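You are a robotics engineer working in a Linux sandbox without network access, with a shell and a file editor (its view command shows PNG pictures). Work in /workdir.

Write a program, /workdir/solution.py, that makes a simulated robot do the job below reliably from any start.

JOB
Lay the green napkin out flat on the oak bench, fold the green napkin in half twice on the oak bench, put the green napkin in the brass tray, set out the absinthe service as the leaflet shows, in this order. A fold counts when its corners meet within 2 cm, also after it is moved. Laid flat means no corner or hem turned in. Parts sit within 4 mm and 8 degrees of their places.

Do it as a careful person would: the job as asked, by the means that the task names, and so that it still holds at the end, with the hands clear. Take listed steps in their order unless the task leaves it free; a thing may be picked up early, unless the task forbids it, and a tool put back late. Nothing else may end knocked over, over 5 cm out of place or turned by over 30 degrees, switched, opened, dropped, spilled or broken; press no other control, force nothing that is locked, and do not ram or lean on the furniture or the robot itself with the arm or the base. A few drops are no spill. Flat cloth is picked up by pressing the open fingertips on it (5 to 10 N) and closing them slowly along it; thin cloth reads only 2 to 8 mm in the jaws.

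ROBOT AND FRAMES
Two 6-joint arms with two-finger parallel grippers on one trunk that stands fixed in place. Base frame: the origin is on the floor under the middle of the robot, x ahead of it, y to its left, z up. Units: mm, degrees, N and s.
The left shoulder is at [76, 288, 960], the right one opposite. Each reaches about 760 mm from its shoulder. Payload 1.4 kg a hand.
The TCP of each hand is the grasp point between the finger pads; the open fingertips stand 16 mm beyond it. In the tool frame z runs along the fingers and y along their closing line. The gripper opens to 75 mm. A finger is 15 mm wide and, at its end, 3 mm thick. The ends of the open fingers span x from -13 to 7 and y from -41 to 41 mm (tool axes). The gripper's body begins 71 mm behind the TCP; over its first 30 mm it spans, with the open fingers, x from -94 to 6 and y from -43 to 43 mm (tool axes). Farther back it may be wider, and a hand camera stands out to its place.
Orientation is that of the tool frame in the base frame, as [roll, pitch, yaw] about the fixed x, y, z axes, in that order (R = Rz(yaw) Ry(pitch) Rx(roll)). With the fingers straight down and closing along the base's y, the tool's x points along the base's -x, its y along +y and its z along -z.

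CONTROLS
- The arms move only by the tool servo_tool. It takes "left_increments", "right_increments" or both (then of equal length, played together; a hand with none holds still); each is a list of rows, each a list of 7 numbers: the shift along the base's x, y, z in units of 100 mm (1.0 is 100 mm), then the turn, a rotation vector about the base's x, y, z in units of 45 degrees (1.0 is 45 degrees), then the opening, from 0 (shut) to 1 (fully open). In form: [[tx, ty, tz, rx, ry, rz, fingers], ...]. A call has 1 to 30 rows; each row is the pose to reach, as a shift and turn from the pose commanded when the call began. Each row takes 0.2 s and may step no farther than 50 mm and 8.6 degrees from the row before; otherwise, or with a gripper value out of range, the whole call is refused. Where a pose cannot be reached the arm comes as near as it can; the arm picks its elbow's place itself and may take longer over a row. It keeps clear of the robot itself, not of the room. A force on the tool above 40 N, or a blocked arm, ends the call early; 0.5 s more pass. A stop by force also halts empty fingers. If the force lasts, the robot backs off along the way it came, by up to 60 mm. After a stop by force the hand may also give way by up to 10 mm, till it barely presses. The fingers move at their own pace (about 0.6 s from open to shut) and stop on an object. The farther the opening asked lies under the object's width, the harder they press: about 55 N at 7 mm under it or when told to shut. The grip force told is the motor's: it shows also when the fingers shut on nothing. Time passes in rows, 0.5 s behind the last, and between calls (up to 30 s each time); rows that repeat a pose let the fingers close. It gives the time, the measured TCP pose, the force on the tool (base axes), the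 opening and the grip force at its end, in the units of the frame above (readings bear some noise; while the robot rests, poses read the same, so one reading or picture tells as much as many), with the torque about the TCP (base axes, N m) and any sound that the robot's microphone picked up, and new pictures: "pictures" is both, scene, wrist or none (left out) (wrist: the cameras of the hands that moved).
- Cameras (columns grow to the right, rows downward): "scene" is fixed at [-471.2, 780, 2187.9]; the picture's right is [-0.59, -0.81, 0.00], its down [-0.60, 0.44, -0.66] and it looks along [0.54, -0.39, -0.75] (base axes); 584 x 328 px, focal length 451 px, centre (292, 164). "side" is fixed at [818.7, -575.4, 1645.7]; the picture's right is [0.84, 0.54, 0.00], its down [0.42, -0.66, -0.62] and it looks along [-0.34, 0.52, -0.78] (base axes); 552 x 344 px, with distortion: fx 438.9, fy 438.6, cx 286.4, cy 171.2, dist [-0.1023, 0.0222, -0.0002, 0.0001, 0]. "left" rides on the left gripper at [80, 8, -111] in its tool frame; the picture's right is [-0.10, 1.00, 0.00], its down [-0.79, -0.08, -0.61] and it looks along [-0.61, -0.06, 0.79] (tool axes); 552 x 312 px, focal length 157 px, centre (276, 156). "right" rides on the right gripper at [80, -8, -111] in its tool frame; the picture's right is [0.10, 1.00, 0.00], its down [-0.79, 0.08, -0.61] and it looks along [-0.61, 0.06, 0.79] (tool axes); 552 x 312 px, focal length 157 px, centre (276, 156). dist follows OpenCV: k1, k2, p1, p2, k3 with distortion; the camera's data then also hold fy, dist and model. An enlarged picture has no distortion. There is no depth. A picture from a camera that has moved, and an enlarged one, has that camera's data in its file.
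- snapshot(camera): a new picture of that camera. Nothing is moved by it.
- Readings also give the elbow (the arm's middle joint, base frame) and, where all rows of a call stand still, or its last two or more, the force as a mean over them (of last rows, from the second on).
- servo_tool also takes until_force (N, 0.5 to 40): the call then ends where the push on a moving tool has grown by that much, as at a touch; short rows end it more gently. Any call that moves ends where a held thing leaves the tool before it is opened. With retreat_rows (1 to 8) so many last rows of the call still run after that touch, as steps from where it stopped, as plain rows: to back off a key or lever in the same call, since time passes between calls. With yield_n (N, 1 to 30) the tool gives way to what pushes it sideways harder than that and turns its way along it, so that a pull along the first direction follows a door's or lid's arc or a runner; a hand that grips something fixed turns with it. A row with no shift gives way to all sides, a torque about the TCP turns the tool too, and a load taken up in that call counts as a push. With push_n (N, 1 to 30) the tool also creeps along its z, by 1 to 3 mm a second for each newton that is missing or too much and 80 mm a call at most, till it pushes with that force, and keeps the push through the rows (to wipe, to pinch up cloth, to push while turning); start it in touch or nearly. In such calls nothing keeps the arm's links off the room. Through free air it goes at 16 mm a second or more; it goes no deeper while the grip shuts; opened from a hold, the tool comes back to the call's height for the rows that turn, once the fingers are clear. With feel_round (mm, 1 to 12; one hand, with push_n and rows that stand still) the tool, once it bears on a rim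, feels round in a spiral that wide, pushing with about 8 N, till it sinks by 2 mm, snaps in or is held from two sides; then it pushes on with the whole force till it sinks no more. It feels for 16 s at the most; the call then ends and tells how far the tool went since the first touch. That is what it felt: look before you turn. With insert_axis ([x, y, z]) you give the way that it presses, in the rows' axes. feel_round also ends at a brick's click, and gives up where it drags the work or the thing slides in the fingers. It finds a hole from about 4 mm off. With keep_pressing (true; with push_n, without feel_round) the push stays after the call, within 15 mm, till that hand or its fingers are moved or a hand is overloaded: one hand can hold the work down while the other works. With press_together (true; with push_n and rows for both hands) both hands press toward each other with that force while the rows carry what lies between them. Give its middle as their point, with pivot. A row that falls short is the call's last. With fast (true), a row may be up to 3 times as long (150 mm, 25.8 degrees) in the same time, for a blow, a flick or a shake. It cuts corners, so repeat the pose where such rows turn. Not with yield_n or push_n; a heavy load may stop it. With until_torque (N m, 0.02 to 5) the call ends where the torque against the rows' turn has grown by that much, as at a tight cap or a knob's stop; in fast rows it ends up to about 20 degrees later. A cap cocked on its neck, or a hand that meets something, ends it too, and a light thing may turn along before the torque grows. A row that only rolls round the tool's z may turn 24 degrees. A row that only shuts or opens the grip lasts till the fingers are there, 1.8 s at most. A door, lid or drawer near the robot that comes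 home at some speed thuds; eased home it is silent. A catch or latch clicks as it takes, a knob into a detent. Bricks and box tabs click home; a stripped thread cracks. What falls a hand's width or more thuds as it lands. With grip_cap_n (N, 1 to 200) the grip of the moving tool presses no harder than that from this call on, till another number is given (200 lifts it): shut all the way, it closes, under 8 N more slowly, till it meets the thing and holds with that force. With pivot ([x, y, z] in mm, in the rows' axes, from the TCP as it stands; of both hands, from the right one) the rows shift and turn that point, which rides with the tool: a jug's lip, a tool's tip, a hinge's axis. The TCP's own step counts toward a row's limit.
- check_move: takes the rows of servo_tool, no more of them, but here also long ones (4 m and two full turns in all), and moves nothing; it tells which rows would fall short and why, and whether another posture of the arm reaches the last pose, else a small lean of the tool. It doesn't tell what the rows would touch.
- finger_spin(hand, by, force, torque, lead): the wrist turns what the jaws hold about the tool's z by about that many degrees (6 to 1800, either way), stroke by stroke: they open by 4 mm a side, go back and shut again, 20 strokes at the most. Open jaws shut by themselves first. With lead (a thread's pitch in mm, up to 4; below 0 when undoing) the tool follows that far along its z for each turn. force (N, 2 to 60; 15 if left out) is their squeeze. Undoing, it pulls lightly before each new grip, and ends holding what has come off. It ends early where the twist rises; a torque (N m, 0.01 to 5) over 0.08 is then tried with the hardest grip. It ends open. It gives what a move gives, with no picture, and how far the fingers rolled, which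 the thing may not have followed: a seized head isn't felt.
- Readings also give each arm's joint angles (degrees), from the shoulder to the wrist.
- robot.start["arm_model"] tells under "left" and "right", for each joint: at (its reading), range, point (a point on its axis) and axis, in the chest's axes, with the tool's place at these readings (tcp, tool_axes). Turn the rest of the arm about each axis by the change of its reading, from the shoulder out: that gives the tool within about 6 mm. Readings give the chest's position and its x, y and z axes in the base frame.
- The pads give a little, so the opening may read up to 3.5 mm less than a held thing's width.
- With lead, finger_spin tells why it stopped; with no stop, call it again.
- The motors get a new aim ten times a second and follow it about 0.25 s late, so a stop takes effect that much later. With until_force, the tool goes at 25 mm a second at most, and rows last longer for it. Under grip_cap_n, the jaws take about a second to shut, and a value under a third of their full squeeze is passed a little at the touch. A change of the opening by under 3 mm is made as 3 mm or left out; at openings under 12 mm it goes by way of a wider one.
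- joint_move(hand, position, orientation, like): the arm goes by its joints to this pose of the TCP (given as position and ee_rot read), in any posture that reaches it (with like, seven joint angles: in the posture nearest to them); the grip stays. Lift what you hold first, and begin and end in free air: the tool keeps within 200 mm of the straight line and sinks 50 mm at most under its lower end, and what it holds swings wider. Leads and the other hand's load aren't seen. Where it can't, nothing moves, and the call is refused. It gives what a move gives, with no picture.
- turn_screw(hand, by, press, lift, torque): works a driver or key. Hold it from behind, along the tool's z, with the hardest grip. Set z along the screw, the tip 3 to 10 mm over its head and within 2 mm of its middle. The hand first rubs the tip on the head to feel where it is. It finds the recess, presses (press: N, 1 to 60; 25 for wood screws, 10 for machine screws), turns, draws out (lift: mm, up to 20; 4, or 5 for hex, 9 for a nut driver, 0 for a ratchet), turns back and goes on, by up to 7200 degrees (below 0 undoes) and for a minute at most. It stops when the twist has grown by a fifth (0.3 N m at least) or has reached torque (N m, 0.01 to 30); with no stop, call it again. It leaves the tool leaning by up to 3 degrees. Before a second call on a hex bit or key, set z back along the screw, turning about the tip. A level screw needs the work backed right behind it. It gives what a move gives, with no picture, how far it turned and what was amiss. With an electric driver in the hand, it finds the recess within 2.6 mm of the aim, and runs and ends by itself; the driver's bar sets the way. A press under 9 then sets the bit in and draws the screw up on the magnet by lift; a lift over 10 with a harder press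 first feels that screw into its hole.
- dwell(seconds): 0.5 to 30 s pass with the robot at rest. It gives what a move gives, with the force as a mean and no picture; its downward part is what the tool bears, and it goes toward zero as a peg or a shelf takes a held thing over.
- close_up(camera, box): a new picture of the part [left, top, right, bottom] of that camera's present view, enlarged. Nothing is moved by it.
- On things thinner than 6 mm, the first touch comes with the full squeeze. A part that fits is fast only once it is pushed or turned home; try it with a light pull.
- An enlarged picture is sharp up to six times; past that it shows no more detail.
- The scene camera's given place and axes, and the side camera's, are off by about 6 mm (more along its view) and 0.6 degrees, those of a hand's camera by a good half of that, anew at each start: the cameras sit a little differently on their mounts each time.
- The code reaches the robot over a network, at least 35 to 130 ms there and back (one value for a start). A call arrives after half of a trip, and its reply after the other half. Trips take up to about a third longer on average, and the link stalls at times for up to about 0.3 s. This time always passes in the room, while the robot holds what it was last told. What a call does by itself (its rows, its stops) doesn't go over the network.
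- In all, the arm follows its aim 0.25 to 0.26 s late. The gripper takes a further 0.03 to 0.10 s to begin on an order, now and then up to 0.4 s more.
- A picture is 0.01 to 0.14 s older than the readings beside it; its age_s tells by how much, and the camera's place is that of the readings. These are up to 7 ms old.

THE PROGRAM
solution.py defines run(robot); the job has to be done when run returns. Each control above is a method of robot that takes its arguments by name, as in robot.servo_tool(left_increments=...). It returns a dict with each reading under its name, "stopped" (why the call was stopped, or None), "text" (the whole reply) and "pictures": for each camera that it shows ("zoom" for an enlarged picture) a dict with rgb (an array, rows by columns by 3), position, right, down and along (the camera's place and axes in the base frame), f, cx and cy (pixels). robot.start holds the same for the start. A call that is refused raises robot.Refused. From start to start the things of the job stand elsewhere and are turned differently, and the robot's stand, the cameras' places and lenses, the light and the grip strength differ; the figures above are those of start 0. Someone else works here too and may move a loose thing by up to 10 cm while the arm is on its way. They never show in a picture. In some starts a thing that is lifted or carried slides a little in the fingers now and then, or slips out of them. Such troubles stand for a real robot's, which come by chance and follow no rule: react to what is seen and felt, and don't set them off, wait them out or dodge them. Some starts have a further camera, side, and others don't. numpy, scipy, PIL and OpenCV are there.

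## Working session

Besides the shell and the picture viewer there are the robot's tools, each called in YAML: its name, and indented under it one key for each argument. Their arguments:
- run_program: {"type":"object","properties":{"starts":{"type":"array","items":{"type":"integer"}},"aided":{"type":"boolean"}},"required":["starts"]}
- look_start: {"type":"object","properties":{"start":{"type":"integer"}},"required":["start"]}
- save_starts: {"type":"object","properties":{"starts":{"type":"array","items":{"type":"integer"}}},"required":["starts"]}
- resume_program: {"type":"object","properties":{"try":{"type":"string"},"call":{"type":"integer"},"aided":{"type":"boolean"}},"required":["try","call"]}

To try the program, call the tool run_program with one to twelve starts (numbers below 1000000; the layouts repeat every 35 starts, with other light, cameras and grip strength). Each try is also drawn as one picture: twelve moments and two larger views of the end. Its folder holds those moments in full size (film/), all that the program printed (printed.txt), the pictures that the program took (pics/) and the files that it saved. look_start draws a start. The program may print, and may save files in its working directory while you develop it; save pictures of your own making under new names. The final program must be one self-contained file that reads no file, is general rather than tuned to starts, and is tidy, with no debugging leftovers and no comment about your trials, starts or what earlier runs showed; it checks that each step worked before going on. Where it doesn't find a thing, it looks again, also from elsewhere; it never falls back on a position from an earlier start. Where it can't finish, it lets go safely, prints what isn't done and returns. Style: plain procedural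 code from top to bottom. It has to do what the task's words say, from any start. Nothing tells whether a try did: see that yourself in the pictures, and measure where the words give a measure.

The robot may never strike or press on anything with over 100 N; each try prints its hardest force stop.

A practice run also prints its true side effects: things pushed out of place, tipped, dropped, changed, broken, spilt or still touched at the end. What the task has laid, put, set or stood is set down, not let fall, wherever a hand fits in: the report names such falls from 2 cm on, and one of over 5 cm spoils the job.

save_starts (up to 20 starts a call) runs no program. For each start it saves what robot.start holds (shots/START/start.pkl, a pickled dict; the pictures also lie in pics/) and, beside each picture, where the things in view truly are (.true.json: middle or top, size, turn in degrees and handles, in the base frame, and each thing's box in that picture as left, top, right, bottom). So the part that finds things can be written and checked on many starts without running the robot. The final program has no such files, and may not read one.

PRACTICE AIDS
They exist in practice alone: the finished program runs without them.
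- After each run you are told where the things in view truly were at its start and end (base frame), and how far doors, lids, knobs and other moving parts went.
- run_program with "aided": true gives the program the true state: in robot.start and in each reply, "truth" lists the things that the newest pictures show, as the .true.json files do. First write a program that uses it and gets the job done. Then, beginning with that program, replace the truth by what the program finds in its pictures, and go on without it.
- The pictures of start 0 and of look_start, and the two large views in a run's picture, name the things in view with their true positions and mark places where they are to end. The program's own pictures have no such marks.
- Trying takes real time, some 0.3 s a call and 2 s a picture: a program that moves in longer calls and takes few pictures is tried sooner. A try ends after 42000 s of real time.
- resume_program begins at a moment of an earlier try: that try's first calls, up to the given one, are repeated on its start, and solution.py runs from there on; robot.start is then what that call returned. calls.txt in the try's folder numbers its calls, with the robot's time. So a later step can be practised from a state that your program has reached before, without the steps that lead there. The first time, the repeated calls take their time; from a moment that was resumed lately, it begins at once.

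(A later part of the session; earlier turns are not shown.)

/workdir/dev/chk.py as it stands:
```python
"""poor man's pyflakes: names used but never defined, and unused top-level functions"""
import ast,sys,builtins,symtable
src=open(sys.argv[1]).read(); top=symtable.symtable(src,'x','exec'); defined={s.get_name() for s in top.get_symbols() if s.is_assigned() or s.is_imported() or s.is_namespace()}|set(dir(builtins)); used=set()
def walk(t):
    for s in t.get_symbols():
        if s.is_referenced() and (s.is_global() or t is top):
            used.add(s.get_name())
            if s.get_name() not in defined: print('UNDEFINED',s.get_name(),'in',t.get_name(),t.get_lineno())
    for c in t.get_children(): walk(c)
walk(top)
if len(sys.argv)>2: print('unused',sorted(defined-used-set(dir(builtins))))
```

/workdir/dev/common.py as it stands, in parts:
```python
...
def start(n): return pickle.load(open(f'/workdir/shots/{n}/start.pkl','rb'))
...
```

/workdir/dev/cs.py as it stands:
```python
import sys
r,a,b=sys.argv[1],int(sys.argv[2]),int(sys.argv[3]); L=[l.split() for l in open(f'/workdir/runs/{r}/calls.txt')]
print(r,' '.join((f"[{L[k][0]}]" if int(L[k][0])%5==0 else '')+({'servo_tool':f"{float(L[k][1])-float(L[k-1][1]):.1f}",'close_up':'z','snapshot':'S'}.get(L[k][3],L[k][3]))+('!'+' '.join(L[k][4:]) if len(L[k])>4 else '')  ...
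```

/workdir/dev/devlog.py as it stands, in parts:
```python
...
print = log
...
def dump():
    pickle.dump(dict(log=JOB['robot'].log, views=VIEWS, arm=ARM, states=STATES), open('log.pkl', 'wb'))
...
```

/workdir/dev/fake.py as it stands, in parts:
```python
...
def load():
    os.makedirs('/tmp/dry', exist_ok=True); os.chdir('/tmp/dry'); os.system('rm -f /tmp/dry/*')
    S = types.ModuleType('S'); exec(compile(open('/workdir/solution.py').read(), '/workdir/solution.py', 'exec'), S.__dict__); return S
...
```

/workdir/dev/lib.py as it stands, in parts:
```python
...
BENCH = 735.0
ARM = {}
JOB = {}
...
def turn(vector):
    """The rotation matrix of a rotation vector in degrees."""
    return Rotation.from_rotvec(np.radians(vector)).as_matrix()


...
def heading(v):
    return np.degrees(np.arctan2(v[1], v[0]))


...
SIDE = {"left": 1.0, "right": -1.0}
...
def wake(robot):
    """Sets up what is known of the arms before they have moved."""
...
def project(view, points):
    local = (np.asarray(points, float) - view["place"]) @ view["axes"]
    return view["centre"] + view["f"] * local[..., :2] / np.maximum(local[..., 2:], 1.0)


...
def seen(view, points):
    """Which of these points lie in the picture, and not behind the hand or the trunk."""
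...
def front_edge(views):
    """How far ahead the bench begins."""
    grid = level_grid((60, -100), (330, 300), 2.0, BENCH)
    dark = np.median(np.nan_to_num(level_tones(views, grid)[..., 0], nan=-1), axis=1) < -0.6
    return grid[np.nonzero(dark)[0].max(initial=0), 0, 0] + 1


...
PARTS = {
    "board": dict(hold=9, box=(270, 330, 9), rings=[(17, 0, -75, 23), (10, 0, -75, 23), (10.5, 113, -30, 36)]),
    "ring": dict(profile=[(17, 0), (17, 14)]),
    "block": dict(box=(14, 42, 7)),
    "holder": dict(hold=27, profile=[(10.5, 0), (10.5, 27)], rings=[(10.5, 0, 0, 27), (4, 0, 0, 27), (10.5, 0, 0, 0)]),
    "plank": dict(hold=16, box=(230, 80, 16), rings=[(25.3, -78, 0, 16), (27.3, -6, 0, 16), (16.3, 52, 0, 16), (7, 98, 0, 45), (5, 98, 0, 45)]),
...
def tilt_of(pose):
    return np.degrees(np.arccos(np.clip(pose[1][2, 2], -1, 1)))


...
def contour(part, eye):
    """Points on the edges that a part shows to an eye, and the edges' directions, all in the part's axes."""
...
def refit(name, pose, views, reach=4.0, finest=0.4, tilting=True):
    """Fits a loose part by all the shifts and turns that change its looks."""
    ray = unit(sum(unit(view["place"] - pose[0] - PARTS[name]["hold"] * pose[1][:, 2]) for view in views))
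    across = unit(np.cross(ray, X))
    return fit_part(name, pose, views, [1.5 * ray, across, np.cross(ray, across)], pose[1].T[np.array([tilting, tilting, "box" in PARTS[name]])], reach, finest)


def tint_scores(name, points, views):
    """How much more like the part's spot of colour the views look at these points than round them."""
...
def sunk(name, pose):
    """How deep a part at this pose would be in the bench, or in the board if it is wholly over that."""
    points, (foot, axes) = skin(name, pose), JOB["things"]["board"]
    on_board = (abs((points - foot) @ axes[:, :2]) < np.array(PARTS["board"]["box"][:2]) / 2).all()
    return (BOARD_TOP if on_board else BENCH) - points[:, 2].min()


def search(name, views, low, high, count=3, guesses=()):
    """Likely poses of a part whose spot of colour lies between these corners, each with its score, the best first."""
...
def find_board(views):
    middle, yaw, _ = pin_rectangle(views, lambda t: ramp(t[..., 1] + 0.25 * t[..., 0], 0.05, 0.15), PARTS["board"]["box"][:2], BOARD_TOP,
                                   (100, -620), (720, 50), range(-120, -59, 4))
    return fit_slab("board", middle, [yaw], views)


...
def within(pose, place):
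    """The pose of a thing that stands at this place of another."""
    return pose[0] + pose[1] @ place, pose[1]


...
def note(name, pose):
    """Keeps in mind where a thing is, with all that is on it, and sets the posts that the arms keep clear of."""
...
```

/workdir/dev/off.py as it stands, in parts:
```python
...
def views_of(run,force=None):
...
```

```bash
cd /workdir/dev; cat off.py; cat m_res.py; cat m_tmp.py; ls *.py | tr '\n' ' '
```

```text
"""offline diagnosis of a final-build run: rebuilds views + calibration from pics, writes o####.png for each survey"""
import sys,glob,json,os,pickle
import lib
from lib import *
def pic(f):
    c=json.load(open(f[:-3]+'json')); c={k:np.array(v) if isinstance(v,list) else v for k,v in c.items()}; c['rgb']=cv2.imread(f)[...,::-1].copy(); return c
def views_of(run,force=None):
    d=f'/workdir/runs/{run}'
    class R: start=pickle.load(open('/workdir/shots/0/start.pkl','rb'))
    wake(R)
    fs=sorted((int(os.path.basename(f).split('_')[0]),f) for f in glob.glob(d+'/pics/*.png')); V=[]; fs=fs[:int(os.environ.get('NP',900))]
    for n,f in fs:
        if n==0: continue
        c=pic(f); opts=[]
        for h in SIDE:
            sh,sp=ARM[h]['mount']; ax=camera_axes(c)@sp.T; q=joints(h,c['position']-ax@sh,ax)
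            opts.append((min((q-RANGE[:,0]).min(),(RANGE[:,1]-q).min()),h,q))
        V.append(dict(n=n,opts=opts,name=f.split('_')[-1][:-4],rgb=c['rgb'],f=c['f'],centre=np.array([c['cx'],c['cy']])-.5,play=np.zeros(6),opening=75))
    def setq(v,h):
        q=[o for o in v['opts'] if o[1]==h][0][2]; v.update(hand=h,q=q+slack(h,q,np.zeros(6))); v.pop('clear',0); return update_view(v)
    cal=[setq(v,v['name']) for v in V[:24]]
    for v in cal: o=V[V.index(v)^1] if 0 else cal[[w['n'] for w in cal].index(v['n'])^1]; v['other']=balls(o['hand'],*o['tool'])
    if os.path.exists(d+'/cal.pkl'):
        for h,(a,b) in pickle.load(open(d+'/cal.pkl','rb')).items(): ARM[h].update(offset=a,mount_error=b)
        for v in cal: update_view(v)
    else:
        print('agree',fit_calibration(cal)); pickle.dump({h:(a['offset'],a['mount_error']) for h,a in ARM.items()},open(d+'/cal.pkl','wb'))
    learn_bench(cal)
    # which hand: by the bench's grain
    g=level_grid((200,-300),(750,600),3.0,BENCH); G=[grain(v,g) for v in cal]; ref=sum(a*b for a,b in G)/np.maximum(sum(b*1. for a,b in G),1)
    for v in V[24:]:
        hs=[v['name']] if v['name'] in SIDE else [o[1] for o in v['opts'] if o[0]>-3] or list(SIDE)
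        if force: hs=[force]
        if len(hs)>1: hs=[max(hs,key=lambda h:(lambda a,b:(a*b*ref).sum())(*grain(setq(v,h),g)))]
        setq(v,hs[0])
    return V
def draw(views,tag,lane=125):
    sh=outline(views); low,high,cell=(170,lane-300),(720,lane+280),1.5
    g=level_grid(low,high,cell,BENCH+1)
    im=sum(np.clip(sample(v['rgb'],project(v,g))*1.2,0,255)*seen(v,g)[...,None] for v in views)/np.maximum(sum(seen(v,g)*1. for v in views),1)[...,None]
    k=im[...,1]>im[...,0]+15; im=np.where(k[...,None],np.clip(im+2.5*(im[...,1:2]-np.median(im[k,1]))+20,0,255),im) if k.any() else im
    im=im.astype(np.uint8)[::-1,::-1].copy(); px=lambda p:(int((high[1]-p[1])/cell),int((high[0]-p[0])/cell)); txt=''
    if sh is not None:
        for p,gp in zip(*sh): cv2.circle(im,px(p),0,(0,0,255) if gp<3 else (0,255,255) if gp<6 else (255,255,0) if gp<12 else (255,0,0),-1)
        a=area(sh[0])/NAPKIN**2; tag+=f' {a:.2f}'
        if a>.6:
            e=napkin_ends(sh); tips=np.array([likely_tip(x) for x in e]); fc=four_corners(sh)
            txt=f"lacks {[int(NAPKIN*2**.5-length(tips[i]-tips[j])) for i,j in DIAGONALS]} sharp {[int(x['sharp']) for x in e]} miss {[int(x['missing']) for x in e]} short {int(cdist(fc,sh[0]).min(1).max())} sides {int(abs(length(fc-np.roll(fc,1,0))-NAPKIN).max())} dent {int(max(x['fault'] for x in dents(sh,fc)))} {'FLAT' if lies_flat(sh) else ''}"
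    cv2.putText(im,tag,(3,22),0,.8,(255,255,0),2); return im,tag+' '+txt,sh
def surveys(V):
    k=24
    while k+8<=len(V):
        if [v['hand'][0] for v in V[k:k+8]]==list('llllrrrr') and V[k+7]['n']-V[k]['n']<45 and all(v['name']=='zoom' for v in V[k:k+8]): yield V[k:k+8]; k+=8
        else: k+=1
if __name__=='__main__':
    for run in sys.argv[1:]:
        print(run); V=views_of(run)
        for s in surveys(V):
            im,txt,_=draw(s,f"#{s[-1]['n']}"); print(txt.replace(', ',',')); cv2.imwrite(f"/workdir/runs/{run}/o{s[-1]['n']:04d}.png",im[...,::-1])
def adopt(robot, start):
    """dev only: takes up a final-build run in the middle"""
    import os
    class R: start = None
    R.start = pickle.load(open(f'/workdir/shots/{start}/start.pkl', 'rb'))
    wake(R); JOB['robot'] = robot; take_readings(robot.start)
    for h, a in ARM.items(): a.update(order=a['motors'].copy(), way=np.zeros(6), grip=robot.start[h + '_opening'], unsure=True)
    for h, a in ARM.items(): renew_order(h); a['aim'] = tool(h)
    JOB['side'] = 'side' in R.start['pictures']; JOB['fixed'] = {c: {a: b for a, b in p.items() if a != 'rgb'} for c, p in R.start['pictures'].items()}; JOB['limit'] = 900
    f = f'/workdir/dev/adopt_{start}.pkl'
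    if os.path.exists(f):
        arm, job = pickle.load(open(f, 'rb')); JOB.update(job)
        for h in SIDE: ARM[h].update({k: arm[h][k] for k in ('offset', 'mount_error', 'friction')}); ARM[h]['aim'] = tool(h)
    else:
        get_bearings(); JOB["lane"] = max(JOB["things"]["board"][0][1] + 373, JOB["things"]["plank"][0][1] + 355); stand_back(*SIDE)
        JOB["home"] = JOB["tray"] = see_tray(JOB["tray"][0])
        pickle.dump((ARM, {k: v for k, v in JOB.items() if k not in ('robot', 'reply')}), open(f, 'wb'))
def one_untuck(shape, middle):
    tucks = likely_tucks(shape); say([(int(k), round(float(e['missing']))) for k, e in tucks], end=' ')
    open_corner(shape, middle, *tucks[0])
    inspect('left' if tucks[0][0] > 1 else 'right', square_round(tucks[0][1]['tip'], 70), 1, 25, 330)
def main(robot):
    adopt(robot, 1110); JOB['slow'] = True; JOB['surveys'] = 0
    middle = np.array([max(JOB["front"] + 215, 430), JOB["lane"], BENCH])
    one_untuck(pickle.load(open('/workdir/dev/shapes136.pkl', 'rb'))['1110', 331], middle)
ba.py ba2.py base.py both.py bright.py chk.py common.py cs.py devlog.py e1.py e2.py e3.py e4.py e5.py e6.py e7.py f2.py f3.py fake.py film.py final_113.py final_128.py final_129.py final_136.py final_142.py fo.py gv.py j1.py jj.py kk.py last.py lib.py lv.py m_all.py m_asm.py m_c1.py m_c2.py m_cap.py m_cloth.py m_col.py m_face.py m_feet.py m_h1.py m_jm.py m_p1.py m_p2.py m_res.py m_roll.py m_t1.py m_t2.py m_tent.py m_tmp.py m_unfold.py m_x.py maps.py mkshapes.py mos.py moved.py off.py oo.py ortho.py ortho2.py osheet.py ot.py ov.py plog.py pp.py pv.py pv2.py pv3.py pv4.py sheet.py sp.py ss.py sub.py t1.py t10.py t11.py t12.py t13.py t14.py t15.py t16.py t17.py t18.py t19.py t2.py t20.py t21.py t22.py t23.py t24.py t25.py t26.py t3.py t30.py t31.py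 t32.py t33.py t34.py t35.py t4.py t40.py t41.py t42.py t43.py t43b.py t44.py t45.py t46.py t47.py t48.py t49.py t5.py t50.py t6.py t7.py t8.py t9.py t_1110.py t_bowl.py t_cc.py t_dry.py t_dry2.py t_first.py t_first2.py t_gap.py t_heap.py t_hems.py t_hung.py t_hung2.py t_land.py t_land2.py t_meet.py t_meet2.py t_op.py t_op2.py t_pin.py t_rim.py t_rim2.py t_rim3.py t_rod.py t_rod2.py t_rod3.py t_rod4.py t_rod5.py t_rod6.py t_roll.py t_roll2.py t_s.py t_set.py t_steep.py t_stop.py t_tail.py t_tail2.py t_tent.py t_time.py t_tow.py t_trunk.py t_tuck.py t_tuck2.py t_tuck3.py t_views.py td.py tent.py tip.py ts.py zz.py 
```

```bash
cd /workdir/dev; cat mk.sh; cat > t_car.py <<'EOF'
from off import *
import time
run='142_start1144'
if os.path.exists('/tmp/v1144.pkl'):
    class R: start=pickle.load(open('/workdir/shots/0/start.pkl','rb'))
    wake(R); V,arm,job=pickle.load(open('/tmp/v1144.pkl','rb')); JOB.update(job)
    for h in SIDE: ARM[h].update(arm[h])
else:
    V=views_of(run,'right'); V=V[:24]+[v for v in V if v['n']>=520]
    pickle.dump((V,ARM,{k:v for k,v in JOB.items() if k not in('robot','reply')}),open('/tmp/v1144.pkl','wb'))
N={v['n']:v for v in V}
own=[v for v in V[:24] if v['hand']=='right']
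JOB.update(front=front_edge(V[:24]),others=[],things={},seated=[],blocked=[])
note('board',find_board(own)[0])
stock=[N[n] for n in range(553,564,2)]
for v in V: v.setdefault('other',[])
note("board", refit("board", JOB["things"]["board"], stock, 3, 1.2, False)[0]); middle=JOB['things']['board'][0]
def d(f): return [(within(p,56*Z)[0].round().tolist(),round(tilt_of(p)),round(heading(p[1][:,2])),round(float(s),2),round(sunk('carafe',p),1)) for p,s in f]
if __name__=='__main__':
    t=time.time(); f=search('carafe',stock,np.array([JOB["front"], middle[1] - 190, BENCH + 5]), middle + (280, 340, 140)); print(d(f),time.time()-t)
    for p,_ in f:
        spot=within(p,45*Z)[0]
        if spot[0]>550: print(d(search('carafe',[N[569],N[571]],spot-30,spot+30,1,[p])))
EOF
time python3 t_car.py
```

```text
#!/bin/bash
# dev build: src/*.py + devlog.py + main(robot) from stdin -> solution.py ; also lib.py for offline use
cd /workdir/dev; cat src/*.py | grep -v '#dev$' > lib.py; cat src/*.py devlog.py - > /workdir/solution.py; python3 -m py_compile /workdir/solution.py lib.py
python3 chk.py ../solution.py
grep -o '^def [a-z_]*' /workdir/solution.py | sort | uniq -d | grep -v -E ' (view_of|outline|restore|run)$'
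agree 0.8968499073502162
[([315.0, -167.0, 814.0], 0, 0, 0.38, np.float64(-14.2)), ([542.0, -265.0, 767.0], 86, 131, 0.32, np.float64(-2.6)), ([449.0, -329.0, 865.0], 0, 0, 0.23, np.float64(-65.2))] 1.2551484107971191
real	0m18.809s
user	0m24.877s
sys	0m1.784s
```

```bash
cd /workdir/dev; cat > t_car2.py <<'EOF'
from t_car import *
import lib
f=search('carafe',stock,np.array([JOB["front"], middle[1] - 190, BENCH + 5]), middle + (280, 340, 140))
p=f[1][0]; spot=within(p,45*Z)[0]; vs=[N[569],N[571]]
print(spot.round(), d(search('carafe',vs,spot-30,spot+30,1,[p])))
print('wide', d(search('carafe',vs,spot-60,spot+60,1,[p])))
# truth-like
for tilt in (88,100,110,120):
    ax=turn(20*Z)@turn(tilt*Y); pose=(np.array([598,-294,769.])-50*ax[:,2],ax)
    q,s=refit('carafe',pose,vs,3,0.6); print(tilt,d([(q,s)]),within(q,45*Z)[0].round(), tint_scores('carafe',within(q,45*Z)[0][None],vs))
    q,s=refit('carafe',pose,[v for v in stock if seen(v,np.array([[598,-294,769.]]))[0]],3,1.2); print('   stock',d([(q,s)]), tint_scores('carafe',within(q,45*Z)[0][None],stock))
for views,low,high in ((stock,np.array([JOB["front"], middle[1] - 190, BENCH + 5]), middle + (280, 340, 140)),(vs,spot-30,spot+30),(vs,spot-60,spot+60)):
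    grid = np.stack(np.meshgrid(*map(np.arange, low, high, 9 * np.array([1, 1, 1.5])), indexing="ij"), -1)
    tints = tint_scores('carafe', grid, views)
    peaks = (tints == ndimage.maximum_filter(tints, (7, 7, 11))) & (tints > 0.55 * tints.max())
    print(np.round(sorted(np.c_[tints[peaks], grid[peaks]].tolist(), reverse=True)[:5],2).tolist())
EOF
time python3 t_car2.py
```

```text
[ 549. -273.  766.] [([522.0, -289.0, 764.0], 97, 173, 0.35, np.float64(-3.0))]
wide [([552.0, -294.0, 817.0], 5, -159, 0.3, np.float64(-24.6))]
88 [([610.0, -293.0, 761.0], 84, 19, 0.12, np.float64(5.8))] [ 600. -296.  760.] [0.0629587]
   stock [([601.0, -289.0, 773.0], 90, 4, 0.13, np.float64(-11.9))] [0.13987491]
100 [([592.0, -298.0, 757.0], 92, 19, 0.23, np.float64(3.8))] [ 582. -302.  758.] [0.17766893]
   stock [([591.0, -288.0, 769.0], 109, 7, 0.23, np.float64(-3.6))] [0.18302539]
110 [([602.0, -290.0, 776.0], 119, 17, 0.15, np.float64(-2.5))] [ 593. -293.  781.] [0.08198056]
   stock [([593.0, -294.0, 765.0], 110, 0, 0.31, np.float64(1.2))] [0.1112999]
120 [([616.0, -292.0, 750.0], 116, 4, 0.27, np.float64(21.5))] [ 606. -292.  755.] [0.12489228]
   stock [([595.0, -290.0, 750.0], 125, 5, 0.36, np.float64(27.8))] [0.07378959]
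[[0.49, 314.0, -172.54, 794.0], [0.47, 566.0, -280.54, 753.5], [0.27, 476.0, -325.54, 861.5]]
[[0.42, 546.44, -294.23, 790.17]]
[[0.42, 543.44, -288.23, 800.67]]
real	0m4.798s
user	0m4.462s
sys	0m0.478s
```

```bash
cd /workdir/dev; cat > t_m142.py <<'EOF'
import numpy as np
from scipy.spatial.distance import pdist
# plank xy,yaw | glass carafe mini bowl cube stopper stirrer | napkin corners | tray start, end
D={1120:((515,-259,-91),[(516,-180),(517,-253),(516,-312),(516,-180),(514,-180),(517,-253),(516,-358)],[(493,312,743),(499,304,740),(501,305,742),(495,305,742)],(439,413,-93),(439,421,-93)),
1123:((528,-303,89),[(527,-381),(527,-310),(530,-252),(528,-381),(527,-382),(527,-310),(529,-207)],[(519,357,745),(523,361,740),(523,359,741),(522,357,741)],(433,417,-75),(413,427,-78)),
1126:((499,-262,-87),[(495,-185),(498,-257),(500,-313),(495,-186),(495,-185),(497,-256),(506,-359)],[(378,296,743),(376,294,740),(379,293,741),(375,295,741)],(401,405,-61),(405,424,-54)),
1129:((503,-206,-88),[(500,-128),(502,-201),(506,-258),(501,-129),(502,-128),(502,-202),(507,-306)],[(494,417,746),(496,417,740),(497,417,744),(495,416,745)],(419,517,-100),(419,517,-100)),
1133:((478,-359,-91),[(479,-281),(477,-354),(477,-412),(480,-282),(480,-282),(477,-354),(475,-456)],[(397,251,742),(395,246,740),(395,245,741),(393,247,742)],(336,347,-114),(331,356,-116)),
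1137:((510,-265,-90),[(510,-186),(510,-257),(511,-317),(511,-186),(510,-185),(510,-258),(512,-361)],[(383,236,743),(387,237,740),(382,233,741),(382,233,742)],(390,345,-58),(392,359,-53)),
1141:((521,-291,98),[(531,-370),(521,-297),(515,-238),(530,-369),(530,-370),(522,-298),(506,-195)],[(484,267,754),(494,262,755),(496,263,756),(487,263,755)],(423,373,-86),(422,378,-86)),
1150:((471,-315,-91),[(472,-239),(472,-308),(469,-368),(471,-239),(471,-239),(472,-309),(470,-414)],[(336,167,741),(329,176,740),(324,173,741),(336,167,740)],(368,274,-71),(376,289,-65)),
1153:((512,-249,-85),[(505,-172),(510,-244),(516,-302),(505,-172),(505,-172),(510,-245),(518,-349)],[(505,320,743),(506,320,740),(507,319,740),(507,320,742)],(391,362,-78),(390,371,-78))}
al=lambda a:np.array([np.cos(np.radians(a)),np.sin(np.radians(a))]); L=np.linalg.norm
for s,(p,P,C,t0,t1) in D.items():
    P=np.array(P,float); seat=lambda d:np.array(p[:2])+d*al(p[2])
    e=[L(P[0]-seat(-78)),L(P[1]-seat(-6)),L(P[2]-seat(52)),L(P[3]-P[0]),L(P[4]-P[3]),L(P[5]-P[1]),L(P[6]-seat(98))]
    r=abs((np.array(C)[:,:2]-t1[:2])@np.array([al(t1[2]),al(t1[2]+90)]).T).max()
    print(s,'parts',np.round(e,1),'corners',pdist(C).max().round(1),'reach',r.round(),'tray',L(np.subtract(t0,t1)[:2]).round(),t1[2]-t0[2])
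EOF
python3 t_m142.py; cat ss.py; grep -n "^TRAY" src/*.py; python3 - <<'EOF'
import cv2,numpy as np
ims=[]
for s in (1120,1123,1126,1129,1133,1137,1141,1150,1153):
    im=cv2.imread(f'/workdir/runs/142_start{s}/film.png'); im=im[-360:,:640].copy(); im=cv2.resize(im,(533,300)); cv2.putText(im,str(s),(5,22),0,.7,(0,255,255),2); ims.append(im)
cv2.imwrite('/workdir/view/z.png',np.vstack([np.hstack(ims[k:k+3]) for k in (0,3,6)]))
EOF
```

```text
1120 parts [1.1 1.9 2.2 0.  2.  0.  2.9] corners 10.7 reach 114.0 tray 8.0 0
1123 parts [0.4 1.3 1.5 1.  1.4 0.  2.1] corners 7.5 reach 94.0 tray 22.0 -3
1126 parts [0.9 1.2 2.  1.  1.  1.4 2.1] corners 4.5 reach 100.0 tray 19.0 7
1129 parts [0.3 1.3 1.2 1.4 1.4 1.  2.1] corners 6.3 reach 94.0 tray 0.0 0
1133 parts [0.4 1.5 1.  1.4 0.  0.  1.6] corners 6.4 reach 106.0 tray 10.0 -2
1137 parts [1.  2.  1.  1.  1.4 1.  2.8] corners 6.7 reach 95.0 tray 14.0 5
1141 parts [2.  0.8 1.9 1.4 1.  1.4 1.7] corners 12.8 reach 121.0 tray 5.0 0
1150 parts [2.  1.3 1.5 1.  0.  1.  1.2] corners 13.5 reach 96.0 tray 17.0 6
1153 parts [0.7 1.8 1.3 0.  0.  1.  3.5] corners 3.7 reach 104.0 tray 9.0 0
import sys
from common import *
r=sys.argv[1]
fs=sorted(glob.glob(f'/workdir/runs/{r}/s0*.png')); ims=[cv2.resize(cv2.imread(f)[...,::-1],(400,250),interpolation=cv2.INTER_AREA) for f in fs]
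ims+=[cv2.resize(cv2.imread(f)[...,::-1],(400,250)) for f in sorted(glob.glob(f'/workdir/runs/{r}/pics/*_zoom.png'))[-1:]]
while len(ims)%4: ims.append(ims[0]*0)
save('z',tile(ims,4))
src/22_scene.py:3:TRAY = (250.0, 250.0)
src/22_scene.py:4:TRAY_RIM, BOARD_TOP, PLANK_TOP = 757.0, 744.0, 760.0
```

View /workdir/view/z.png

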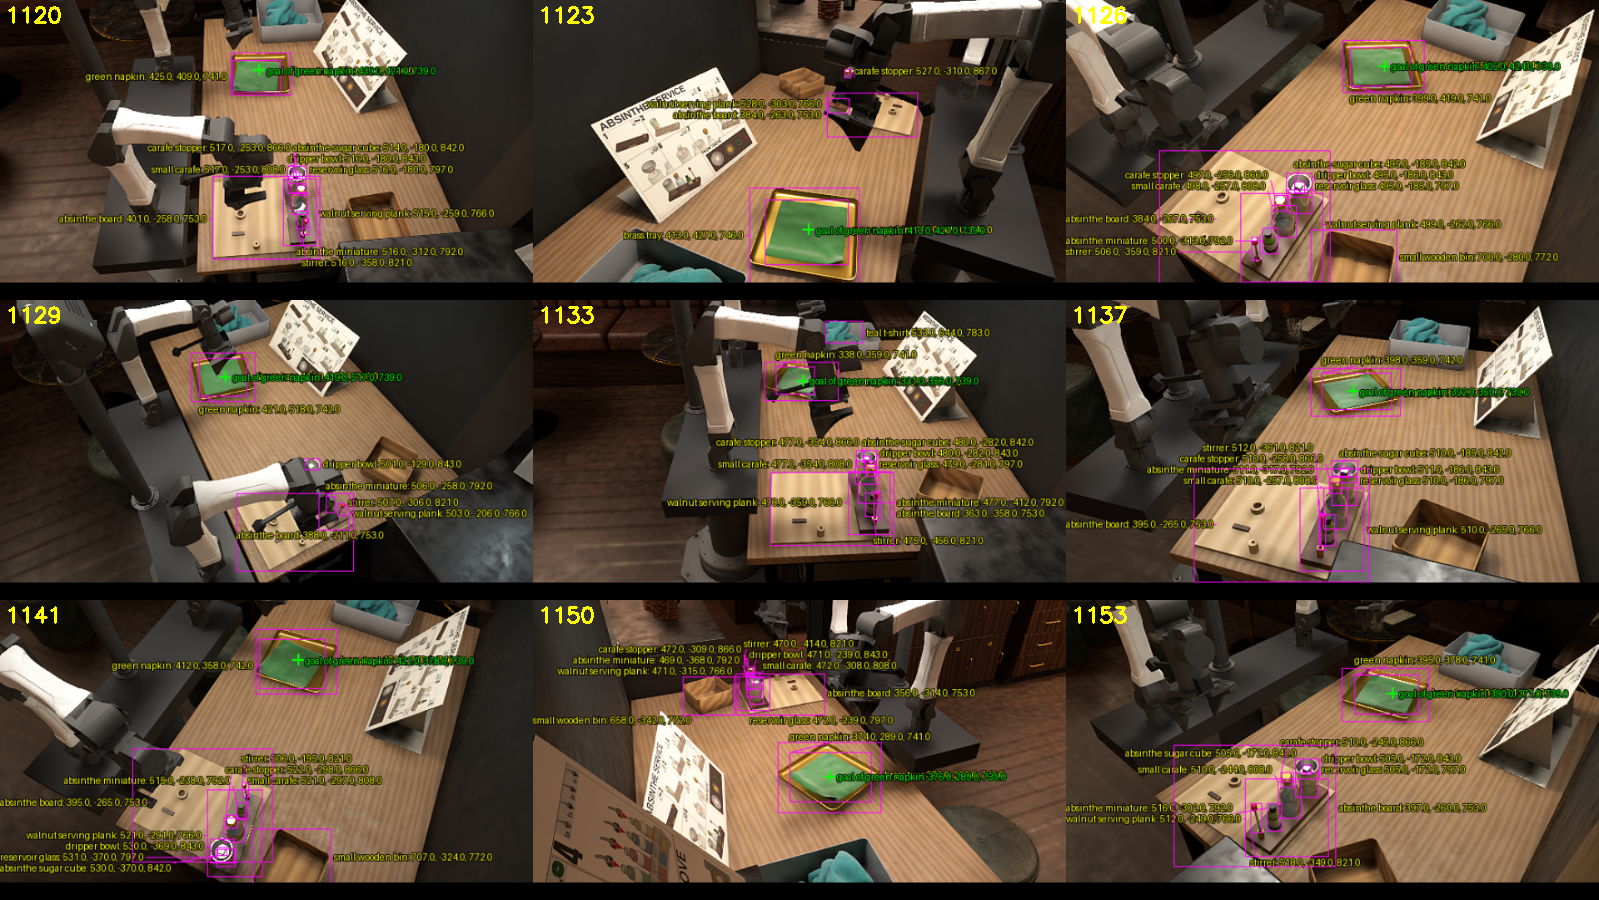

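```bash
cd /workdir/dev; (export OMP_NUM_THREADS=1 OPENBLAS_NUM_THREADS=1; NP=420 timeout 280 python3 off.py 142_start1141 142_start1120 142_start1126 142_start1133 142_start1150 > /tmp/o1.txt 2>&1 & NP=420 timeout 280 python3 off.py 142_start1123 142_start1129 142_start1137 142_start1153 142_start1144 > /tmp/o2.txt 2>&1; wait); cat /tmp/o1.txt /tmp/o2.txt
```

```text
142_start1141
agree 0.8639180171591992
#311 0.90 lacks [21,32] sharp [0,1,1,1] miss [44,0,0,0] short 44 sides 20 dent 11 
#342 0.93 lacks [27,9] sharp [0,1,1,1] miss [42,0,0,0] short 42 sides 16 dent 9 
#390 0.93 lacks [18,22] sharp [0,1,1,1] miss [46,0,0,0] short 46 sides 12 dent 6 
#450 0.94 lacks [16,13] sharp [0,1,1,1] miss [42,0,0,0] short 42 sides 11 dent 7 
#555 0.86 lacks [65,4] sharp [0,0,1,1] miss [0,0,0,0] short 40 sides 26 dent 34 
#586 0.97 lacks [5,12] sharp [1,1,1,1] miss [0,0,0,0] short 2 sides 8 dent 3 FLAT
#743 0.16 
142_start1120
agree 0.9047129038896893
#120 0.14 
#213 0.93 lacks [18,18] sharp [1,1,1,1] miss [0,0,0,0] short 2 sides 26 dent 11 
#250 0.98 lacks [0,12] sharp [1,1,1,1] miss [0,0,0,0] short 2 sides 17 dent 3 
#282 0.98 lacks [9,7] sharp [1,1,1,1] miss [0,0,0,0] short 2 sides 11 dent 3 FLAT
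#318 0.99 lacks [-3,7] sharp [1,1,1,1] miss [0,0,0,0] short 2 sides 2 dent 4 FLAT
#480 0.22 
142_start1126
agree 0.9252477380439466
#222 0.76 lacks [85,52] sharp [1,1,1,1] miss [0,0,0,0] short 57 sides 72 dent 60 
#251 0.77 lacks [81,57] sharp [0,1,1,1] miss [15,0,0,0] short 72 sides 33 dent 56 
#279 0.80 lacks [82,14] sharp [1,1,1,1] miss [0,0,0,0] short 78 sides 16 dent 67 
#309 0.96 lacks [0,10] sharp [1,1,1,1] miss [0,0,0,0] short 2 sides 9 dent 10 FLAT
#356 0.89 lacks [30,24] sharp [1,1,1,1] miss [0,0,0,0] short 2 sides 44 dent 8 
#385 0.96 lacks [3,14] sharp [1,1,1,1] miss [0,0,0,0] short 2 sides 11 dent 6 FLAT
#412 0.97 lacks [7,8] sharp [1,1,1,1] miss [0,0,0,0] short 2 sides 15 dent 8 
#574 0.25 
142_start1133
agree 0.918204849800941
#119 0.14 
#193 0.44 
#292 0.78 lacks [72,48] sharp [1,1,1,1] miss [0,0,0,0] short 2 sides 78 dent 27 
#323 0.97 lacks [9,17] sharp [1,1,0,1] miss [0,0,0,0] short 12 sides 7 dent 11 
#358 0.98 lacks [4,7] sharp [1,1,1,1] miss [0,0,0,0] short 2 sides 15 dent 9 
#507 0.21 
142_start1150
agree 0.9188929463770902
#132 0.15 
#217 0.92 lacks [16,39] sharp [1,1,1,1] miss [0,0,0,0] short 2 sides 38 dent 3 
#253 0.97 lacks [19,5] sharp [1,1,1,1] miss [0,0,0,0] short 2 sides 13 dent 3 FLAT
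#284 0.98 lacks [9,5] sharp [1,1,1,1] miss [0,0,0,0] short 2 sides 9 dent 3 FLAT
#426 0.26 
142_start1123
agree 0.8876748251748252
#157 0.13 
#243 0.81 lacks [46,69] sharp [1,1,1,0] miss [0,0,0,31] short 46 sides 62 dent 28 
#278 0.90 lacks [6,81] sharp [1,1,1,0] miss [0,0,0,0] short 62 sides 11 dent 35 
#312 0.87 lacks [39,35] sharp [1,1,1,1] miss [0,0,0,0] short 34 sides 30 dent 29 
#345 0.94 lacks [9,37] sharp [1,1,1,1] miss [0,0,0,0] short 47 sides 9 dent 19 
#375 0.88 lacks [37,35] sharp [1,1,1,1] miss [0,0,0,0] short 34 sides 30 dent 16 
#423 0.71 lacks [114,29] sharp [1,1,1,1] miss [0,0,0,0] short 98 sides 20 dent 82 
#456 0.98 lacks [5,5] sharp [1,1,1,1] miss [0,0,0,0] short 2 sides 9 dent 3 FLAT
#591 0.25 
142_start1129
agree 0.8818240205523442
#138 0.13 
#234 0.95 lacks [17,22] sharp [1,1,0,0] miss [0,0,18,14] short 32 sides 19 dent 9 
#268 0.98 lacks [18,11] sharp [1,1,0,1] miss [0,0,30,0] short 39 sides 9 dent 6 
#302 0.98 lacks [6,12] sharp [1,1,0,1] miss [0,0,25,0] short 30 sides 8 dent 4 
#331 0.99 lacks [12,5] sharp [1,1,0,1] miss [0,0,23,0] short 31 sides 5 dent 3 
#382 0.92 lacks [10,33] sharp [1,1,1,1] miss [0,0,0,0] short 2 sides 22 dent 7 
#409 0.98 lacks [20,3] sharp [1,1,1,1] miss [0,0,0,0] short 2 sides 17 dent 5 
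#443 0.99 lacks [1,4] sharp [1,1,1,1] miss [0,0,0,0] short 2 sides 4 dent 4 FLAT
#563 0.24 
142_start1137
agree 0.9004944375772559
#263 0.78 lacks [54,71] sharp [0,1,1,1] miss [12,0,0,0] short 2 sides 96 dent 3 
#293 0.82 lacks [84,1] sharp [1,1,1,1] miss [0,0,0,0] short 51 sides 28 dent 42 
#323 0.98 lacks [7,4] sharp [1,1,1,1] miss [0,0,0,0] short 1 sides 5 dent 4 FLAT
#472 0.21 
142_start1153
agree 0.883797729618163
#181 0.14 
#276 0.74 lacks [66,79] sharp [1,1,1,1] miss [0,0,0,0] short 2 sides 97 dent 13 
#304 0.86 lacks [53,8] sharp [1,1,1,1] miss [0,0,0,0] short 61 sides 14 dent 49 
#332 0.98 lacks [7,6] sharp [1,1,1,1] miss [0,0,0,0] short 2 sides 9 dent 10 FLAT
#484 0.10 
142_start1144
#159 0.13 
#241 0.73 lacks [68,84] sharp [0,1,1,1] miss [23,0,0,0] short 2 sides 115 dent 5 
#271 0.84 lacks [67,6] sharp [1,1,1,1] miss [0,0,0,0] short 72 sides 14 dent 59 
#302 0.99 lacks [1,4] sharp [1,1,1,1] miss [0,0,0,0] short 2 sides 4 dent 4 FLAT
#492 0.25 
```

```bash
cd /workdir/dev; cat > t_car3.py <<'EOF'
from t_car import *
vs=[N[569],N[571]]; sv=[v for v in stock if seen(v,np.array([[598,-294,769.]]))[0]]
res=[]
for tilt in (100,110):
  for hd in (0,10,20):
    ax=turn(hd*Z)@turn(tilt*Y); pose=(np.array([598,-294,769.])-56*ax[:,2],ax)
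    q,s=refit('carafe',pose,vs,3,0.6); res.append((s,q)); print(tilt,hd,d([(q,s)]))
s,q=max(res,key=lambda r:r[0]); print('stock',d([refit('carafe',q,sv,3,1.2)]))
print([ (h,tint_scores('carafe',within(q,h*Z)[0][None],vs).round(2)[0]) for h in range(5,70,10)])
ims=[]
for v in vs+[N[547],N[545]]:
    im=v['rgb'].copy(); P,_=contour(PARTS['carafe'],(v['place']-q[0])@q[1])
    for u in project(v,q[0]+P@q[1].T): cv2.circle(im,tuple(np.round(u).astype(int).tolist()),1,(255,0,0),-1)
    ims.append(cv2.resize(im,(700,396)))
cv2.imwrite('/workdir/view/z.png',np.vstack([np.hstack(ims[:2]),np.hstack(ims[2:])])[...,::-1])
EOF
python3 t_car3.py
```

```text
100 0 [([591.0, -294.0, 764.0], 112, 1, 0.4, np.float64(4.5))]
100 10 [([591.0, -294.0, 764.0], 112, 1, 0.4, np.float64(4.3))]
100 20 [([592.0, -298.0, 757.0], 92, 20, 0.23, np.float64(3.8))]
110 0 [([591.0, -294.0, 764.0], 112, 1, 0.4, np.float64(4.5))]
110 10 [([591.0, -294.0, 763.0], 112, 1, 0.4, np.float64(4.5))]
110 20 [([597.0, -300.0, 753.0], 101, 12, 0.23, np.float64(8.4))]
stock [([597.0, -292.0, 759.0], 117, 1, 0.32, np.float64(12.5))]
[(5, np.float64(0.39)), (15, np.float64(0.39)), (25, np.float64(0.35)), (35, np.float64(0.28)), (45, np.float64(0.19)), (55, np.float64(0.03)), (65, np.float64(0.08))]
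```

View /workdir/view/z.png

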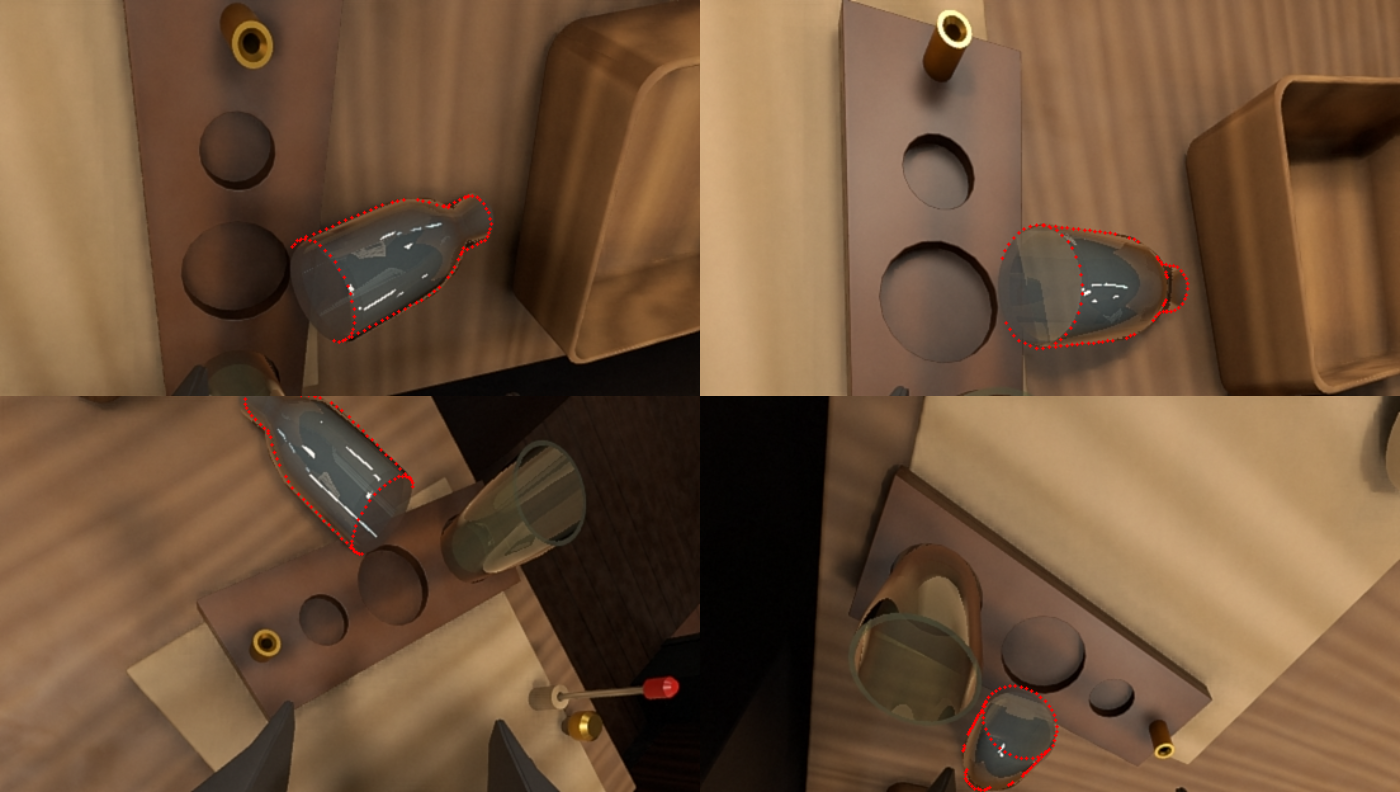

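```bash
cd /workdir/dev; python3 cs.py 142_start1141 285 560 | cut -c1-1800; ls ../runs/142_start1141/pics | grep png | awk -F_ '$1>=295 && $1<=590{printf "%s ",$1}'; cat oo.py; python3 oo.py 142_start1141
```

```text
142_start1141 [285]4.0 z 3.4 z 5.8 [290]6.7 0.8 z 6.7 3.3 [295]z 3.6 z 3.0 z [300]2.4 6.6 1.9 2.2 2.1 [305]1.8 2.5 1.8 1.7 2.0 [310]1.3 1.4 1.7 1.8 5.9 [315]1.6 1.9 4.0 1.9 2.2 [320]1.7 5.8 2.0 1.7 1.8 [325]2.1 4.8 4.5 z 3.6 [330]z 3.9 z 3.5 z [335]5.7 6.8 0.7 z 6.9 [340]3.3 z 3.6 z 2.9 [345]z 6.4 1.9 2.2 1.7 [350]2.0 1.7 1.8 2.1 4.2 [355]3.1 z 3.5 z 3.9 [360]z 3.3 z 5.7 6.8 [365]0.7 z 6.6 3.3 z [370]3.6 z 3.0 z 7.5 [375]1.6 1.9 2.2 1.7 2.0 [380]1.9 1.8 2.1 5.0 4.8 [385]z 3.6 z 4.0 z [390]3.6 z 5.8 6.7 0.7 [395]z 6.6 3.5 z 3.5 [400]z 3.0 z 6.4 2.0 [405]2.1 1.8 2.1 1.8 2.1 [410]4.0 2.9 z 3.5 z [415]3.9 z 3.3 z 5.7 [420]6.8 0.7 z 6.5 3.4 [425]z 3.6 z 3.0 z [430]2.4 5.4 2.0 2.1 1.8 [435]2.7 1.8 1.7 2.2 1.3 [440]1.4 1.7 1.8 4.3 2.0 [445]2.2 4.3 2.1 2.2 1.7 [450]5.2 2.0 1.9 2.0 3.7 [455]3.0 z 3.6 z 3.9 [460]z 3.4 z 5.8 6.7 [465]0.8 z 6.6 3.3 z [470]3.5 z 3.0 z 5.6 [475]2.0 2.1 1.8 2.3 2.0 [480]1.7 1.8 2.1 3.8 3.3 [485]z 3.6 z 3.9 z [490]3.5 z 5.7 6.8 0.7 [495]z 6.6 3.3 z 3.6 [500]z 3.0 z 7.6 1.5 [505]2.0 2.1 1.8 3.5 2.0 [510]1.8 1.7 2.1 4.8 3.6 [515]z 3.6 z 4.0 z [520]3.6 z 5.8 6.7 0.8 [525]z 6.6 3.3 z 3.5 [530]z 2.9 z 7.2 0.8 [535]S S 1.9 2.2 1.7 [540]S S 4.4 2.4 2.3 [545]1.9 1.4 1.3 1.8 1.7 [550]S S 7.0 4.4 5.8 [555]1.7 2.6 2.1 4.6 6.7 [560]1.5
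297 299 303 306 308 311 323 326 328 330 334 337 339 342 372 375 377 379 383 386 388 390 402 404 406 408 413 416 418 420 433 435 437 439 443 446 448 450 461 463 465 467 471 475 477 479 507 509 511 513 517 520 522 525 537 539 541 543 547 551 553 555 568 570 572 574 579 582 584 586 589 590 import sys,glob,cv2,numpy as np,os
cols,w=int(sys.argv[1]),int(sys.argv[2]); ims=[]
for a in sys.argv[3:]:
    r,sl=a.split('@'); fs=sorted(glob.glob(f'/workdir/runs/{r}/o[0-9]*.png'))
    for s in sl.split(','):
        lo,hi=(map(int,s.split(':')) if ':' in s else (int(s),int(s)))
        ims+=[cv2.resize(cv2.imread(f),(w,int(w*.95)),interpolation=cv2.INTER_AREA) for f in fs if lo<=int(f[-8:-4])<=hi]
while len(ims)%cols: ims.append(ims[0]*0)
os.system('rm -f /workdir/view/z.png')
cv2.imwrite('/workdir/view/z.png',np.vstack([np.hstack(ims[i:i+cols]) for i in range(0,len(ims),cols)]))Traceback (most recent call last):
  File "/workdir/dev/oo.py", line 2, in <module>
    cols,w=int(sys.argv[1]),int(sys.argv[2]); ims=[]
           ~~~^^^^^^^^^^^^^
ValueError: invalid literal for int() with base 10: '142_start1141'
```

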